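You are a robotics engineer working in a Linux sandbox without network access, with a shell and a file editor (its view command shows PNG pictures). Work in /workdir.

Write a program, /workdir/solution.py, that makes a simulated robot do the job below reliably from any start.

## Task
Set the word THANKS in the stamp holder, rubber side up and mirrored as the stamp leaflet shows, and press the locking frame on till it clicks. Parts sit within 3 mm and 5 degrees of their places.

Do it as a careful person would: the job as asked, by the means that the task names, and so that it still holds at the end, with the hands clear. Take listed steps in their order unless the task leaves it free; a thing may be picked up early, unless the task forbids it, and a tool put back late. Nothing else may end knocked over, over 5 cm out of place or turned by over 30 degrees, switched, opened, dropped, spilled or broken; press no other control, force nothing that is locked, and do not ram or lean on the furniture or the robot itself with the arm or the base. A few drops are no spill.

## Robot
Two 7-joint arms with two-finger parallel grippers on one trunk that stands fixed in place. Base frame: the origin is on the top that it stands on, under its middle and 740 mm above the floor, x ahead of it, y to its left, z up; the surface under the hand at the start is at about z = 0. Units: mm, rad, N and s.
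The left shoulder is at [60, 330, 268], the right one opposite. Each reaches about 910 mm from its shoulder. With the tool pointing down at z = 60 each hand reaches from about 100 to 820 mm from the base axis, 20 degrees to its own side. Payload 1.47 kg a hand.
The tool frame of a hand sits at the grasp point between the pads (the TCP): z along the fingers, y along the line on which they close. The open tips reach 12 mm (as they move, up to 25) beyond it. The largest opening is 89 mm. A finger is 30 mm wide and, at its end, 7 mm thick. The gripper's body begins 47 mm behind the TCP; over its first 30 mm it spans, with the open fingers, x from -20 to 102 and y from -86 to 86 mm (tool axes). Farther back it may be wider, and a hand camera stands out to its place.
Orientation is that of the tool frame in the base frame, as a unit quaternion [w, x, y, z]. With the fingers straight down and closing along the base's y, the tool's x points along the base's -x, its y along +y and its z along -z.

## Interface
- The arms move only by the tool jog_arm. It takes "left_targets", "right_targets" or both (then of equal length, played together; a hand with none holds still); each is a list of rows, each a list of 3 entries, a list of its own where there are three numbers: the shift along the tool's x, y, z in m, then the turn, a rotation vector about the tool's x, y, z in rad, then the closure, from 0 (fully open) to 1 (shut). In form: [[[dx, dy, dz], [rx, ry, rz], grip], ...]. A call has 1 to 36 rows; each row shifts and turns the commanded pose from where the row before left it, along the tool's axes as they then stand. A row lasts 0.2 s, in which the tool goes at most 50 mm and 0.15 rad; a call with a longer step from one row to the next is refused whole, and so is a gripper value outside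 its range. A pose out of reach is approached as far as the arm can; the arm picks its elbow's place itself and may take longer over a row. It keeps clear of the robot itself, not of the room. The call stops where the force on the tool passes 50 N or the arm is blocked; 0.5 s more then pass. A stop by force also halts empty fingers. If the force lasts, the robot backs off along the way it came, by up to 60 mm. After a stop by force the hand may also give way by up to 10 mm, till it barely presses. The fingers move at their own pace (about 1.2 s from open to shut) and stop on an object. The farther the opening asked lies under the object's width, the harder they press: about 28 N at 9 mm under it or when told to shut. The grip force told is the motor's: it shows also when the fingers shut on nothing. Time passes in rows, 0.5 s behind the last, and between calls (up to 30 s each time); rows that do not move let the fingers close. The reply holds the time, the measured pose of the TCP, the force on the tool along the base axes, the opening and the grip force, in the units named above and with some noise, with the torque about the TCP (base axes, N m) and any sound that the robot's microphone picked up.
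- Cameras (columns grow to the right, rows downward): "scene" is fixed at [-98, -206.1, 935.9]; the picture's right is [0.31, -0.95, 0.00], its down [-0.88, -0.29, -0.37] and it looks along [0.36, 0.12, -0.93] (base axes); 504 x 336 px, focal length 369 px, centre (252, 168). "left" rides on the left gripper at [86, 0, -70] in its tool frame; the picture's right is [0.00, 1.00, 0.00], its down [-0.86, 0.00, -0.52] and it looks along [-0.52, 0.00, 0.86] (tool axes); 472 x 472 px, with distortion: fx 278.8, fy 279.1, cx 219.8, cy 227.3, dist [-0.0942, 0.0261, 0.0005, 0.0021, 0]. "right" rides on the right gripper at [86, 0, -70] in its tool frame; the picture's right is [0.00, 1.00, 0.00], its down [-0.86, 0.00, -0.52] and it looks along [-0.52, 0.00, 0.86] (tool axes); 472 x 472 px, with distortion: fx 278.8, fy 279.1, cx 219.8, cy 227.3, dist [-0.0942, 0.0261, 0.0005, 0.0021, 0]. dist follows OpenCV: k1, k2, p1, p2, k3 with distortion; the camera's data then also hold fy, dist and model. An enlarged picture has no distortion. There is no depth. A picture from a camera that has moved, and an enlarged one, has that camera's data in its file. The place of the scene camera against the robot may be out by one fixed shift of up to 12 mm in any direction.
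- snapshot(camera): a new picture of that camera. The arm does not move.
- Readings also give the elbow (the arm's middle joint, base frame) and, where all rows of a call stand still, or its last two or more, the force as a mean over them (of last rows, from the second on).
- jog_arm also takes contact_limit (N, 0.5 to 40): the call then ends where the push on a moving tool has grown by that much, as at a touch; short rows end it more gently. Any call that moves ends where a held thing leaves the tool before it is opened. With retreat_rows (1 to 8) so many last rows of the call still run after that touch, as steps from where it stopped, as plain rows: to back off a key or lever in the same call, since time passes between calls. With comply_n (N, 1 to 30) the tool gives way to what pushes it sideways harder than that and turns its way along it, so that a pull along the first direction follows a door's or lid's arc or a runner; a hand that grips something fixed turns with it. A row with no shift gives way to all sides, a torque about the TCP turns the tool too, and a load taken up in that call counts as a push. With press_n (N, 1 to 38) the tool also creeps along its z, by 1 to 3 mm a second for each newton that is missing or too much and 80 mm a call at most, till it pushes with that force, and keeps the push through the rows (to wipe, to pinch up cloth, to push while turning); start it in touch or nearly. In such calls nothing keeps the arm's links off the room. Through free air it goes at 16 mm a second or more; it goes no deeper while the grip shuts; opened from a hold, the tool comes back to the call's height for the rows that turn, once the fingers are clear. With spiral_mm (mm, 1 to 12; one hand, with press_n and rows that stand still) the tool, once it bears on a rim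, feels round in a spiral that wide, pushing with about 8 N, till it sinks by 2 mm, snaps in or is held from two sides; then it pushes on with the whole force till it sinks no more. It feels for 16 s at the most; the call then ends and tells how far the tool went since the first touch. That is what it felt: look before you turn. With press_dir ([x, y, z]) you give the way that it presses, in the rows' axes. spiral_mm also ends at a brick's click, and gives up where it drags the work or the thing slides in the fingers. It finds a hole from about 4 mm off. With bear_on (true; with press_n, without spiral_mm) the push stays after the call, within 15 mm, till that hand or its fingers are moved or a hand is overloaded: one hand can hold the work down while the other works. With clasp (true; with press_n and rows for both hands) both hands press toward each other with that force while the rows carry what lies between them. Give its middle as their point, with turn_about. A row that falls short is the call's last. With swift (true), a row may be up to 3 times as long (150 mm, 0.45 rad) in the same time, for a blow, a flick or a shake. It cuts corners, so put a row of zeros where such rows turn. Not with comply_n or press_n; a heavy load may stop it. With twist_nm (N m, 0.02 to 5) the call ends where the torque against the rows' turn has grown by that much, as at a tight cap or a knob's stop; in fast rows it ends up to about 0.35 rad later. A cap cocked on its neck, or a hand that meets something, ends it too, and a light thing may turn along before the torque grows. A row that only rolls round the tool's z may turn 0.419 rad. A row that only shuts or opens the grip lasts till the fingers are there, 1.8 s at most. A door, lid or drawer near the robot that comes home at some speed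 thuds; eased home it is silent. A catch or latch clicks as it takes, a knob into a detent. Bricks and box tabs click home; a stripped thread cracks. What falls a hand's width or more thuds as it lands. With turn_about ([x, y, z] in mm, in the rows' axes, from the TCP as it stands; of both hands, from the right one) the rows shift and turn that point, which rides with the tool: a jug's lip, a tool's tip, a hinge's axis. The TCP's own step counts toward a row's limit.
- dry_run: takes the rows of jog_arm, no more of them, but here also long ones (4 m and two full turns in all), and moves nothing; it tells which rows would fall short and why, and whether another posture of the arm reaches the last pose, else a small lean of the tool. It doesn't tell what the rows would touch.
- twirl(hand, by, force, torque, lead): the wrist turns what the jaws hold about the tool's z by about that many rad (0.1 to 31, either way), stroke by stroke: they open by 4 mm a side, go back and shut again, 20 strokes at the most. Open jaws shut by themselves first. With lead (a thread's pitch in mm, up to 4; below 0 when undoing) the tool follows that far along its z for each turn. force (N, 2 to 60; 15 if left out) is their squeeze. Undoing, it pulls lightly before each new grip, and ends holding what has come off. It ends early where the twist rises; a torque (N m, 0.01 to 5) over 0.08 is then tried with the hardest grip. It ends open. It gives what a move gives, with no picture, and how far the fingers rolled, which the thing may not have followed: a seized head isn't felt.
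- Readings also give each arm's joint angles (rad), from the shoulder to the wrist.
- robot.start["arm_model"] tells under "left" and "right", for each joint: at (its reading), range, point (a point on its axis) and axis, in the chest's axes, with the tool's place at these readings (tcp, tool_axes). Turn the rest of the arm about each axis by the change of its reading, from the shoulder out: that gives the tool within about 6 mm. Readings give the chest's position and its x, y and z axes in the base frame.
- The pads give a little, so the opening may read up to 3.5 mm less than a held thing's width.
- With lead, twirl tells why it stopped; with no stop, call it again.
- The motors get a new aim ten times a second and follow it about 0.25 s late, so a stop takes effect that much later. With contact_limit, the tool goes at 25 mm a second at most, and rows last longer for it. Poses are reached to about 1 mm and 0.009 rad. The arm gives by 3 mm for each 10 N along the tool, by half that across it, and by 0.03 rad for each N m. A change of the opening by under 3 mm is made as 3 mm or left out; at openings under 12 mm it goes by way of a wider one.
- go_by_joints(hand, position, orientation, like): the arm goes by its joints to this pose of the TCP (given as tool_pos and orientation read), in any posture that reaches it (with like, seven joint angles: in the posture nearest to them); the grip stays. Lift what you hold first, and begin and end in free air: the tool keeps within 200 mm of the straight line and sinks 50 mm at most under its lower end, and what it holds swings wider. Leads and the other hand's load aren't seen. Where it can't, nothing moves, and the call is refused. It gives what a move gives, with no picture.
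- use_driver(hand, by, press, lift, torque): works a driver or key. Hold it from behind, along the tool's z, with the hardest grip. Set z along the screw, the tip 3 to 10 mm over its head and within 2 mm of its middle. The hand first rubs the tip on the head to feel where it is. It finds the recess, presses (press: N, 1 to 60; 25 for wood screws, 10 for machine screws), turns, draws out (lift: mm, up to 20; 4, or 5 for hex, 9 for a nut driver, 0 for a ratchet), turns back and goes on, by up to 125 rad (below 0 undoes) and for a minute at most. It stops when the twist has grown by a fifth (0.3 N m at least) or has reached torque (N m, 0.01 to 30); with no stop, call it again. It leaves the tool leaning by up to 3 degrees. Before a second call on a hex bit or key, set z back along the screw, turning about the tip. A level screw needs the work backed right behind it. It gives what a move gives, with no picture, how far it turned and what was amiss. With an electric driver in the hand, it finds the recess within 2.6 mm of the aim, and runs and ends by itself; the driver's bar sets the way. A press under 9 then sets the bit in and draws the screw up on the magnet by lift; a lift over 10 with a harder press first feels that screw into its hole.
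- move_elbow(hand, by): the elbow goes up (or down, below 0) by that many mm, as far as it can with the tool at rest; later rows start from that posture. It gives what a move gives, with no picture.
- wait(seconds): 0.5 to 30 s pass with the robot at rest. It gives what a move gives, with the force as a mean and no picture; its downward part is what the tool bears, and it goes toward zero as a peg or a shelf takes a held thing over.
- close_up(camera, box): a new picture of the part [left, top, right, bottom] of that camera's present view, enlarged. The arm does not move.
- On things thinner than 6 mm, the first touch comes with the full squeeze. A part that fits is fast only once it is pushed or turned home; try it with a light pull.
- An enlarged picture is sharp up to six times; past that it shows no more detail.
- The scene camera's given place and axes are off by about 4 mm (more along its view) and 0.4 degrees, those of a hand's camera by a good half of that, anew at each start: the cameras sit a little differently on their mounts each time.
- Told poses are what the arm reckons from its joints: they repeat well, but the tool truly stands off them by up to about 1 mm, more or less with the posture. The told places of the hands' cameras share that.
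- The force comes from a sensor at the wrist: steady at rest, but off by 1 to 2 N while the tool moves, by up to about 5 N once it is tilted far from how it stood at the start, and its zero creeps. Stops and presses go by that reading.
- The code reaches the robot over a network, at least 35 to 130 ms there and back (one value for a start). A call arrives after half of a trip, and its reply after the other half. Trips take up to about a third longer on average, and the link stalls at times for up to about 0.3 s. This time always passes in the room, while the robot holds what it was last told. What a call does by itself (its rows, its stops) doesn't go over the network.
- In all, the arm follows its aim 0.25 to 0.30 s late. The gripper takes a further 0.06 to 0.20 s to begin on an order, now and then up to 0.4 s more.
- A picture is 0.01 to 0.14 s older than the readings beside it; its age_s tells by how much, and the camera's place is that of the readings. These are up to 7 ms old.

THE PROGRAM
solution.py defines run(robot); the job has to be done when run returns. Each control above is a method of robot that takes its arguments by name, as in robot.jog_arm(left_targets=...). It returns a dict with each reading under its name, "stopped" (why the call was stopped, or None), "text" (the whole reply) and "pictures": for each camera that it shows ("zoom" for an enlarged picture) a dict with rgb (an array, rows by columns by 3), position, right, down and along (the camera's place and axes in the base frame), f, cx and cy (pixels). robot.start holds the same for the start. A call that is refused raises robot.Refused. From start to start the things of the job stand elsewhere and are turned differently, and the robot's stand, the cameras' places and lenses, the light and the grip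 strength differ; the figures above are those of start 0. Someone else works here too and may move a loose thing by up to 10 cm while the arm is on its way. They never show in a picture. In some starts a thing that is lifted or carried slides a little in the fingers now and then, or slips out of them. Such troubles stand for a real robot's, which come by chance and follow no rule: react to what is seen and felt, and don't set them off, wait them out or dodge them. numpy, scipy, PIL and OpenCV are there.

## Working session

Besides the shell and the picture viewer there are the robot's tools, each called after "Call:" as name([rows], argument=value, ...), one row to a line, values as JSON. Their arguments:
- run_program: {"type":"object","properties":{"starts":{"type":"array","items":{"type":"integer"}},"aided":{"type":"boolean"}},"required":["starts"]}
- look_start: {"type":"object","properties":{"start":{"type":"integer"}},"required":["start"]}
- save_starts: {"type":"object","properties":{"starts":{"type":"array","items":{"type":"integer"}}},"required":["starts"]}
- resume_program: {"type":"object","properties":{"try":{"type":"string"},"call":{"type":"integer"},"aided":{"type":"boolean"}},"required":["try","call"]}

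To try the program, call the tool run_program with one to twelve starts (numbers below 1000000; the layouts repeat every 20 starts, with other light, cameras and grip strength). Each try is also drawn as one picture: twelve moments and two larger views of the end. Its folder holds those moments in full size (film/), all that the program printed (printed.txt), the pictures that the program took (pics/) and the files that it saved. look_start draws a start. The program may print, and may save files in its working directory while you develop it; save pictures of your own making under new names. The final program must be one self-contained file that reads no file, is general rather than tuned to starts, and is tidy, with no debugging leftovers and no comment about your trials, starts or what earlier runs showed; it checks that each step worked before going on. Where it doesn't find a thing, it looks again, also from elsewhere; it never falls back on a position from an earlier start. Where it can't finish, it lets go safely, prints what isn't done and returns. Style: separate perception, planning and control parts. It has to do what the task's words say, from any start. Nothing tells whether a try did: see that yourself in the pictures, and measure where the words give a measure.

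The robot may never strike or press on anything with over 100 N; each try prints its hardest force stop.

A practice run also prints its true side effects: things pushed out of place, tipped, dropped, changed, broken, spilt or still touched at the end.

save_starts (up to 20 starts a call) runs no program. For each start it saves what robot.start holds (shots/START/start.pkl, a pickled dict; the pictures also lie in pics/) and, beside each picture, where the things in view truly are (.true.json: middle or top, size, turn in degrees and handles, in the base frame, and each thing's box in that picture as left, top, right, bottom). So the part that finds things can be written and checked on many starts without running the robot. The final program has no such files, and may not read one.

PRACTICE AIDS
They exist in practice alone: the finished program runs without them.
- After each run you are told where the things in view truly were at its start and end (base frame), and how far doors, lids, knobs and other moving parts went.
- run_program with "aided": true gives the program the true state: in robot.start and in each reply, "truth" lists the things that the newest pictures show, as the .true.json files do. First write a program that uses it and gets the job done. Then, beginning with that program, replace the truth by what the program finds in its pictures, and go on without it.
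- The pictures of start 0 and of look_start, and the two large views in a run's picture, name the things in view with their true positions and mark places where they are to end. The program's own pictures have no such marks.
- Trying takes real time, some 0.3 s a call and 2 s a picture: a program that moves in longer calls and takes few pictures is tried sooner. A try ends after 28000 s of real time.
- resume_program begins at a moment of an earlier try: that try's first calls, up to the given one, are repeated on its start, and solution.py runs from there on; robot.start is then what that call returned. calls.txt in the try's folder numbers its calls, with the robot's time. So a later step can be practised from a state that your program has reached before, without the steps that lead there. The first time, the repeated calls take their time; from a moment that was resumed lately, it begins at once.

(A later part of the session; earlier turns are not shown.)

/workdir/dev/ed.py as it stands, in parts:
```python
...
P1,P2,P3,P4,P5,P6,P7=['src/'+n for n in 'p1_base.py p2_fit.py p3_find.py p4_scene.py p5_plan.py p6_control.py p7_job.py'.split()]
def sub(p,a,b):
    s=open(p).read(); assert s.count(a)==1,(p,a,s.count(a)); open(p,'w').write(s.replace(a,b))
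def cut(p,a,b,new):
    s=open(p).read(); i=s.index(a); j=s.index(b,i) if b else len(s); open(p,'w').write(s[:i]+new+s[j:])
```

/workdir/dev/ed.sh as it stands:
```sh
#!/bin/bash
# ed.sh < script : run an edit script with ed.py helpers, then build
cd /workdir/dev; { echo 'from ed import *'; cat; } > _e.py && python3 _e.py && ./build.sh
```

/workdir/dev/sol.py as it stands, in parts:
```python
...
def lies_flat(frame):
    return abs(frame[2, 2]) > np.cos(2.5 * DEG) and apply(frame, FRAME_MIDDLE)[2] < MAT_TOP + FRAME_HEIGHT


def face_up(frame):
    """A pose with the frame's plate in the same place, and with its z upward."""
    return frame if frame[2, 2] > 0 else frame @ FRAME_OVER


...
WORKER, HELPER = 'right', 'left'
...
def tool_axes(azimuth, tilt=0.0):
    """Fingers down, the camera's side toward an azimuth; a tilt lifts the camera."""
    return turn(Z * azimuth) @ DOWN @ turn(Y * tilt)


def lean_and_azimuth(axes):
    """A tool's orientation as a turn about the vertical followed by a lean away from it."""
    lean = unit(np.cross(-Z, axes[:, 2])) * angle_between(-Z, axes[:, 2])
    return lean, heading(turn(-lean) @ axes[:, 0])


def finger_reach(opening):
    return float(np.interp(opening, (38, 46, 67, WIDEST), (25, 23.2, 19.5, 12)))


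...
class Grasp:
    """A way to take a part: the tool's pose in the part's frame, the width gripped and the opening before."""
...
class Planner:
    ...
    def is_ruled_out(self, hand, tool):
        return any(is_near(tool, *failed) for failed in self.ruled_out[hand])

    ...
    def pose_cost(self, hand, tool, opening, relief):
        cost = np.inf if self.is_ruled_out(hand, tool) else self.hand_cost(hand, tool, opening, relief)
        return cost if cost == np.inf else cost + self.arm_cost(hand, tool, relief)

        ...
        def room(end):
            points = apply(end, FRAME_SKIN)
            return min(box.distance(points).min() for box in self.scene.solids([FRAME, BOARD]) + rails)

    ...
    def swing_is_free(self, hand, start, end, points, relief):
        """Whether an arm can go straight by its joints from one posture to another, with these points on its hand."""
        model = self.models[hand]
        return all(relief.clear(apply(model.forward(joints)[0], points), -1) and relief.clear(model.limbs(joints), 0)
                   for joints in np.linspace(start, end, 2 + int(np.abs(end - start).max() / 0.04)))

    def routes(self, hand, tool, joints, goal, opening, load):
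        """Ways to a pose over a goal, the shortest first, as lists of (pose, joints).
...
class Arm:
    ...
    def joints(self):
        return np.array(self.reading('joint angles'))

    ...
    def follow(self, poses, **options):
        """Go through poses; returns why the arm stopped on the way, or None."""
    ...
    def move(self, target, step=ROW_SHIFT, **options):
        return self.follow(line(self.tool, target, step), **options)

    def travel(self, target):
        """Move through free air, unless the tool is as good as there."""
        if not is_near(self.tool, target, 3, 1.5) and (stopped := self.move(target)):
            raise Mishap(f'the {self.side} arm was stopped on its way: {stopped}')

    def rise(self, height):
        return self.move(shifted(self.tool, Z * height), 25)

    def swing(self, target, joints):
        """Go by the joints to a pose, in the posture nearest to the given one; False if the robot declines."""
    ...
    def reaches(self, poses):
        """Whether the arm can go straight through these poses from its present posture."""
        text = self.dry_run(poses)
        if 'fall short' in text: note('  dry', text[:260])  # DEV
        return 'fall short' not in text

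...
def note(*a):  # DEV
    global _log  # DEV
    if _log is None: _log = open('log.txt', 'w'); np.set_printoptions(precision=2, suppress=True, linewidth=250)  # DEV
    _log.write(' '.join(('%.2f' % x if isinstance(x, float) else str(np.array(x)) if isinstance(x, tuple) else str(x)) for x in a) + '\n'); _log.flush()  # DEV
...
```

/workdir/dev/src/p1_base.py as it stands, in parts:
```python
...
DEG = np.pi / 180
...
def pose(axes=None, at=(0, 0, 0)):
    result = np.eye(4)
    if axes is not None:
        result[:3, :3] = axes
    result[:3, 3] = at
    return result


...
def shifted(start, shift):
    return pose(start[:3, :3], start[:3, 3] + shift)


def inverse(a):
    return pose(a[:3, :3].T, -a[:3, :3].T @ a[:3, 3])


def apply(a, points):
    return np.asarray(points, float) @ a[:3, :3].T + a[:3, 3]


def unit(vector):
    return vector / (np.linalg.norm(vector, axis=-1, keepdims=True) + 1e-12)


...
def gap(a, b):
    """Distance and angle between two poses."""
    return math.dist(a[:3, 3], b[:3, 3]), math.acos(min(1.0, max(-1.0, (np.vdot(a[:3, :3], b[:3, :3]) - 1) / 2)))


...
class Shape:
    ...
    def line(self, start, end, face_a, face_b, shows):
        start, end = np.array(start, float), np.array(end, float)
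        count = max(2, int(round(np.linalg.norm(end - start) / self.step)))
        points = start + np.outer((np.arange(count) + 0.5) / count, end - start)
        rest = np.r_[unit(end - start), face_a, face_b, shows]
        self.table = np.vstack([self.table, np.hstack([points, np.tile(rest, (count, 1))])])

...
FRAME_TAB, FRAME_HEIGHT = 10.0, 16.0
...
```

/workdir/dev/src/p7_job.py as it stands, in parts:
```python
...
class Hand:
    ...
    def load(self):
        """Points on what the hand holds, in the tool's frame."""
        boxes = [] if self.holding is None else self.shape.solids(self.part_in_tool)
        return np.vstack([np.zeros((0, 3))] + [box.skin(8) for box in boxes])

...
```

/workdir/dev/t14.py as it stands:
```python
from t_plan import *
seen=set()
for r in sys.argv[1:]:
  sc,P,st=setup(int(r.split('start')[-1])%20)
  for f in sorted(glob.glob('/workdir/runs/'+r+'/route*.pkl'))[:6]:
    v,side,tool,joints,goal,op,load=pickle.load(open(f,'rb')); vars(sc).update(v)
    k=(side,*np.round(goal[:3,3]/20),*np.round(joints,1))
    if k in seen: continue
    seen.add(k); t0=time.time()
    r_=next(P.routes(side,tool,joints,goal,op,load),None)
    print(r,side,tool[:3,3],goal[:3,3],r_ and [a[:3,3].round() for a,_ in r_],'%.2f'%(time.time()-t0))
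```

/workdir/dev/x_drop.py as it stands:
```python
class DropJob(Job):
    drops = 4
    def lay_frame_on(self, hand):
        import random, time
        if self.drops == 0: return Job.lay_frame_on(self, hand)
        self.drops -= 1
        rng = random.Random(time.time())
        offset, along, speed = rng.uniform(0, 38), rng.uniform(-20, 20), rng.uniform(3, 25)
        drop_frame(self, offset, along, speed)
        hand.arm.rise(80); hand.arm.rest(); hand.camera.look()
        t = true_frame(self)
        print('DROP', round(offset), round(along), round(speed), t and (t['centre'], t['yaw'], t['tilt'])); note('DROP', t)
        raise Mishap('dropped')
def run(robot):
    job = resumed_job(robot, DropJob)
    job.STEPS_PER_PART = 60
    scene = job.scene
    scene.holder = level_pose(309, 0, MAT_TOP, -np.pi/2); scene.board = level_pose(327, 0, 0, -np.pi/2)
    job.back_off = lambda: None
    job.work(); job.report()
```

```bash
cd /workdir; sed -n '410,420p;441,450p' runs/030_start24/log.txt | cut -c1-250; cd dev; python - <<'E'
import cv2,numpy as np,re
L=open('../runs/030_start24/log.txt').read().split('\n')
ns=[int(L[i-1].split()[-1]) for i in (252,259,411,442)]
cv2.imwrite('a.png',np.vstack([np.hstack([cv2.imread('../runs/030_start24/snap%03d.jpg'%n) for n in ns[k:k+2]]) for k in (0,2)]))
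E
```

```text
hover frame drag right [ 0. -0. 37.] 0
  snap 57
frame [347.33  -5.37  27.2 ] [ 0.41 -0.    0.91] 0.92 394 -0.30
  jog r 1 {} [368.9  -4.8  75.1] q [0.68 0.39 0.01 1.99 0.29 1.12 2.08] F [-0.4, -0.5, 0.7] op 0.00 None 
  jog r 8 {'contact_limit': 4} [356.5  -6.   48.9] q [0.69 0.41 0.02 2.04 0.3  1.04 2.07] F [0.2, -0.5, 1.1] op 0.00 None 
HOOK [0.96 0.  ] [377.33  -5.27  10.  ]
  jog r 6 {'contact_limit': 8} [377.1  -4.2  47.3] q [ 0.86  0.26 -0.06  2.3   0.03  0.58  2.35] F [0.1, -0.2, 1.1] op 0.00 None 
  jog r 1 {} [377.1  -4.7  76.9] q [ 0.86  0.19 -0.06  2.29  0.02  0.66  2.35] F [0.2, -0.3, 0.9] op 0.00 None 
  jog r 2 {} [377.5  -4.9 105.6] q [ 0.86  0.13 -0.06  2.27  0.01  0.74  2.36] F [-0.2, -0.6, 1.1] op 0.00 None 
  jog r 1 {} [377.4  -4.8 105.3] q [ 0.86  0.13 -0.06  2.27  0.01  0.74  2.36] F [-0.2, -0.5, 1.1] op 88.80 None 
  swing r [259.9  40.8 199.8] q [ 0.98 -0.13  0.09  2.27  0.01  1.    2.35] [-0.1   0.    0.09 -0.    0.01 -0.   -0.01] None 
hover frame drag right [ 0. -0. 37.] 0
  snap 61
frame [347.43  -5.45  26.96] [0.42 0.   0.91] 0.92 399 -0.40
  jog r 1 {} [369.5  -5.2  74.2] q [ 0.7   0.4  -0.02  1.97  0.3   1.14  2.08] F [-0.1, -0.7, 0.3] op 0.00 None 
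  jog r 8 {'contact_limit': 4} [357.   -5.1  49.4] q [ 0.71  0.41 -0.01  2.03  0.31  1.05  2.07] F [-0.2, -0.3, 1.1] op 0.00 None 
HOOK [0.79 0.  ] [377.43  -5.39  10.  ]
  jog r 6 {'contact_limit': 8} [377.4  -6.   47.3] q [ 0.88  0.26 -0.08  2.31  0.04  0.57  2.33] F [-0.3, -0.4, 1.1] op 0.00 None 
  jog r 1 {} [377.1  -5.9  77.1] q [ 0.88  0.18 -0.08  2.3   0.03  0.65  2.34] F [0.2, -0.2, 0.6] op 0.00 None 
  jog r 2 {} [377.2  -5.9 105.2] q [ 0.88  0.12 -0.08  2.28  0.02  0.73  2.34] F [-0.3, -0.6, 1.1] op 0.00 None 
  jog r 1 {} [377.2  -5.7 105.1] q [ 0.88  0.13 -0.08  2.28  0.02  0.73  2.34] F [-0.3, -0.6, 1.1] op 88.80 None 
```

View /workdir/dev/a.png

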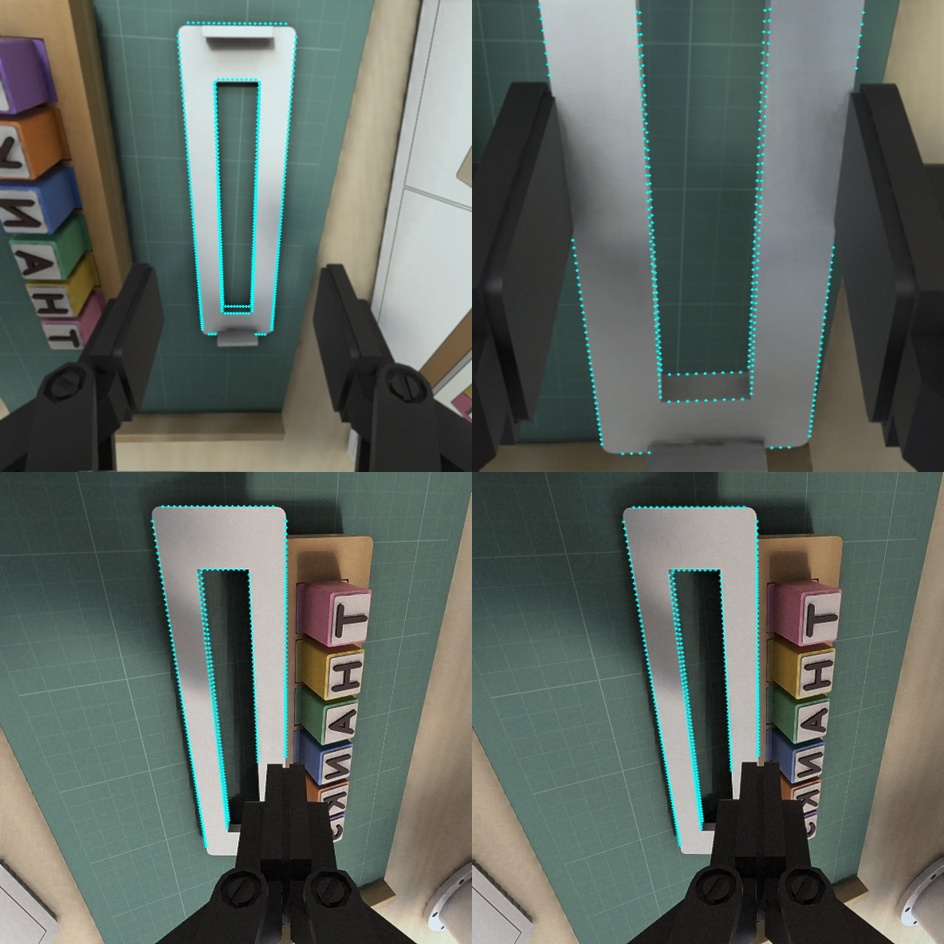

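```bash
cd /workdir/dev; ./ed.sh <<'E'
sub(P3,'np.cos(2.5 * DEG) and apply','np.cos(4 * DEG) and apply')
sub(P5,'''        for along, spin in itertools.product((0, 12, -12), (0, np.pi)):
            tool = pose(axes @ tool_axes(spin), apply(top, (along, 0, FRAME_HEIGHT - 4)) + axes[:, 2] * finger_reach(0))
            if not self.is_ruled_out(WORKER, tool) and np.isfinite(self.pose_cost(WORKER, shifted(tool, 4 * Z), 0, relief)):
                yield Grasp(WORKER, inverse(frame) @ tool, 0, 0)

    def dragged(self, frame):
        """Where the frame is to lie after a drag: flat, and a short way toward the side with more room."""
''','''        for depth, along, spin in itertools.product((6.5, 4, 2.5), (0, 12, -12), (0, np.pi)):
            tips = apply(top, (along, 0, FRAME_HEIGHT - depth))
            tool = pose(axes @ tool_axes(spin), tips + axes[:, 2] * finger_reach(0))
            if not self.is_ruled_out(WORKER, tool) and np.isfinite(self.pose_cost(WORKER, shifted(tool, Z), 0, relief)):
                yield Grasp(WORKER, inverse(frame) @ tool, 0, 0)

    def drag(self, frame, tool):
        """Poses for a tool hooked into the frame that draw it flat, a short way toward the side with more room."""
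''')
sub(P5,'''        return max(ends, key=room)
''','''        end = max(ends, key=room)
        aside = unit((end[:3, 3] - middle) * (1, 1, 0))
        downhill = frame[:3, 1] * np.sign(frame[:3, 1] @ aside)
        tips = apply(face_up(end), ((inverse(frame) @ tool)[0, 3], 0, FRAME_HEIGHT - (6.5 if end[2, 2] > 0 else 4)))
        slid = shifted(tool, 12 * unit(aside + downhill))
        upright = pose(tool_axes(lean_and_azimuth(tool[:3, :3])[1]), tips + Z * finger_reach(0))
        return line(tool, slid, 4) + line(slid, upright, 4)
''')
cut(P7,'''        tool, goal = frame @ hook.tool''','''        arm.travel(tool @ pose(at=-Z * 28))''','''        tool = frame @ hook.tool
''')
sub(P7,'''gap(arm.tool, tool), goal[:3, 3])''','''gap(arm.tool, tool), hook.tool[:3, 3])''')
sub(P7,'''            arm.move(end, 4, contact_limit=8)
''','''            arm.follow(self.planner.drag(frame, tool), contact_limit=8)
''')
sub(P7,'''        if scene.frame[2, 2] < 0:
            self.bring_in''','''        if lies_flat(scene.frame) and scene.frame[2, 2] < 0:
            self.bring_in''')
cut(P7,'''        for skipped in (0, 1, 7, 40):''','''        note('no route\'''','''        declined = []
        while len(declined) < 6:
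            route = self.planner.route(hand.side, arm.tool, arm.joints, goal, arm.opening, hand.load(), declined)
            if route is None:
                break
            hand.parked = False
            arm.travel(route[0][0])
            if stop := next((stop for stop in route[1:] if not arm.swing(*stop)), None):
                declined.append((arm.joints, stop[1]))
            elif arm.reaches([goal, *then]):
                arm.travel(goal)
                return True
            else:
                break
''')
sub(P5,'''    def routes(self, hand, tool, joints, goal, opening, load):
        """Ways to a pose over a goal, the shortest first, as lists of (pose, joints).

        The first pose lies straight over the tool; from there the arm swings by its joints.
        """''','''    def route(self, hand, tool, joints, goal, opening, load, declined):
        """The shortest way to a pose over a goal, as a list of (pose, joints); or None.

        The first pose lies straight over the tool; from there the arm swings by its joints,
        but not between postures like those for which the robot has declined to.
        """''')
sub(P5,'''            return self.swing_is_free(hand, stops[a][1], stops[b][1], points, relief)

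        def length(path):
            swings = sum(0.5 + np.abs(stops[a][1] - stops[b][1]).max() for a, b in zip(path, path[1:]))
            return swings + 0.005 * (stops[path[0]][0][2, 3] + stops[path[-1]][0][2, 3])
''','''            swing = stops[a][1], stops[b][1]
            is_new = all(np.abs(np.subtract(swing, other)).max() > 0.25 for other in declined)
            return is_new and self.swing_is_free(hand, *swing, points, relief)

        def length(path):
            """A swing that rolls the wrist while it bends it counts for more."""
            turns = np.abs(np.diff([stops[stop][1] for stop in path], axis=0))
            heights = stops[path[0]][0][2, 3] + stops[path[-1]][0][2, 3]
            return (0.5 + turns.max(1) + 0.5 * turns[:, 4] * turns[:, 6]).sum() + 0.005 * heights
''')
sub(P5,'''                    yield [stops[stop] for stop in path]
''','''                    return [stops[stop] for stop in path]
        return None
''')
# rising after the press is cut short by the report that the fingers left the frame
sub(P6,'''    def rise(self, height):
        return self.move(shifted(self.tool, Z * height), 25)
''','''    def rise(self, height):
        """Go straight up; a stop because something has left the fingers doesn't end that."""
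        target = shifted(self.tool, Z * height)
        if 'left the tool' in (self.move(target, 25) or ''):
            self.move(target, 25)
''')
E
grep -n "rise(" src/p7_job.py | grep -E "if |=" ; sed -i 's/P.routes(side,tool,joints,goal,op,load),None)/iter([P.route(side,tool,joints,goal,op,load,[])]),None)/' t14.py; sed -i 's/drops = 4/drops = 5/' x_drop.py; cat x_common.py x_drop.py > /tmp/x.py; ./exp.sh /tmp/x.py
cat > fl.sh <<'E'
#!/bin/bash
grep -nE "^(DROP|fallen|hover|HOOK|PASSED|MISHAP|no route|  declined|  dry|  out of|set down|PLUNGE|PRESS)" /workdir/runs/$1/log.txt | sed "s/np.float64//g;s/\[(0.*)\]//;s/'name.*centre'//;s/'size[^y]*//;s/go_by_joints was refused: it found no way there; nothing moved//" | cut -c1-${2:-110}
E
chmod +x fl.sh
```

```text
(no output)
```

Call:
resume_program(try="028_start24", call=307, aided=true)

```text
start 24: the program ran to its end; ended at 1167 s after 720 calls; force stops 0; side effects: none; picture: runs/031_start24/film.png
truly, at the start (base frame, mm): pink letter peg middle [257.0, 75.0, 28.0], turned 113.0 degrees; yellow letter peg middle [359.0, -265.0, 18.0], turned -168.0 degrees; green letter peg middle [220.0, -169.0, 28.0], turned -167.0 degrees; blue letter peg middle [318.0, 176.0, 28.0], turned -64.0 degrees; orange letter peg middle [302.0, 118.0, 28.0], turned 9.0 degrees; purple letter peg middle [322.0, -127.0, 28.0], turned 78.0 degrees; locking frame middle [410.0, -66.0, 18.0], turned 85.0 degrees; stamp leaflet middle [586.0, -75.0, 133.0], turned -81.0 degrees; stamp holder middle [309.0, 0.0, 21.0], turned -90.0 degrees; stamp project board middle [327.0, 0.0, 14.0], turned -90.0 degrees
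truly, at the end (base frame, mm): pink letter peg middle [310.0, -57.0, 38.0], turned -90.0 degrees; yellow letter peg middle [309.0, -33.0, 38.0], turned -90.0 degrees; green letter peg middle [309.0, -10.0, 38.0], turned -90.0 degrees; blue letter peg middle [309.0, 13.0, 38.0], turned 90.0 degrees; orange letter peg middle [309.0, 36.0, 38.0], turned -90.0 degrees; purple letter peg middle [309.0, 59.0, 38.0], turned 90.0 degrees; locking frame middle [309.0, 1.0, 30.0], turned 90.0 degrees; stamp holder middle [309.0, 1.0, 21.0], turned -90.0 degrees; stamp project board middle [327.0, 0.0, 14.0], turned -90.0 degrees; stamp leaflet middle [586.0, -75.0, 133.0], turned -81.0 degrees
DROP 22 -19 21 ([392.0, 13.0, 18.0], 91.0, 180)
dropped
DROP 5 -19 17 ([371.0, 32.0, 18.0], 103.0, 180)
dropped
DROP 32 -20 22 ([353.0, 24.0, 22.0], 90.0, 21)
dropped
DROP 8 1 21 ([377.0, 6.0, 18.0], 92.0, 180)
dropped
DROP 20 -11 12 ([384.0, 15.0, 18.0], 100.0, 180)
dropped
The word is set and the frame has clicked on.
```

```bash
cd /workdir; dev/fl.sh 031_start24 | head -80; wc -l dev/src/*.py
```

```text
33:hover frame insert right [-0.  -0.  33.5] 60.00
47:DROP {: [392.0, 13.0, 18.0], yaw': 91.0, 'tilt': 180, 'foot_top_z': [10.0, 26.0]}
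48:MISHAP dropped
73:fallen  [390.84  13.17  12.88] [ 0.04  0.   -1.  ] 0.91 -1.03
89:hover frame flip left [ 0.   0.  -9.4] 60.00
101:  declined 
103:  declined 
113:PASSED True 46.00
120:set down lay [394.68  15.13  10.  ]
133:hover frame insert right [ 0.   0.  33.5] 60.00
147:DROP {: [371.0, 32.0, 18.0], yaw': 103.0, 'tilt': 180, 'foot_top_z': [10.0, 26.0]}
148:MISHAP dropped
173:fallen  [369.56  31.83  14.  ] [ 0.02  0.   -1.  ] 0.92 0.46
179:hover frame flip left [48.   0.  -7.5] 60.00
191:  declined 
193:  declined 
203:PASSED True 46.00
210:set down lay [384.63  30.09  10.  ]
221:hover frame insert right [ 0.   0.  33.5] 60.00
235:DROP {: [353.0, 24.0, 22.0], yaw': 90.0, 'tilt': 21, 'foot_top_z': [6.0, 38.0]}
236:MISHAP dropped
259:fallen  [353.32  24.07  26.85] [ 0.35 -0.    0.94] 0.77 0.20
262:hover frame drag right [-0.  -0.  34.5] 0
267:HOOK [0.64 0.01] [-0.  -0.  34.5]
296:hover frame insert right [ 0.  -0.  33.5] 55.00
310:DROP {: [377.0, 6.0, 18.0], yaw': 92.0, 'tilt': 180, 'foot_top_z': [10.0, 26.0]}
311:MISHAP dropped
336:fallen  [375.8    5.85  13.07] [ 0.01 -0.   -1.  ] 0.94 -0.18
342:hover frame flip left [-0.   0.  -7.5] 60.00
354:  declined 
356:  declined 
366:PASSED True 46.00
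373:set down lay [384.74   0.09  10.  ]
386:hover frame insert right [ 0.   0.  33.5] 60.00
400:DROP {: [384.0, 15.0, 18.0], yaw': 100.0, 'tilt': 180, 'foot_top_z': [10.0, 26.0]}
401:MISHAP dropped
426:fallen  [382.59  14.92  13.74] [ 0.04  0.01 -1.  ] 0.94 -0.17
432:hover frame flip left [ 0.   0.  -7.5] 60.00
444:  declined 
446:  declined 
456:PASSED True 46.00
463:set down lay [384.68  15.09  10.  ]
476:hover frame insert right [ 0.   0.  33.5] 60.00
510:PLUNGE [0 0] [-0.3  -0.13  0.81]
528:PRESS 24 [0.75 2.85 0.23] 1
   350 dev/src/p1_base.py
   183 dev/src/p2_fit.py
   345 dev/src/p3_find.py
    66 dev/src/p4_scene.py
   558 dev/src/p5_plan.py
   171 dev/src/p6_control.py
   708 dev/src/p7_job.py
    26 dev/src/p9_dev.py
  2407 total
```

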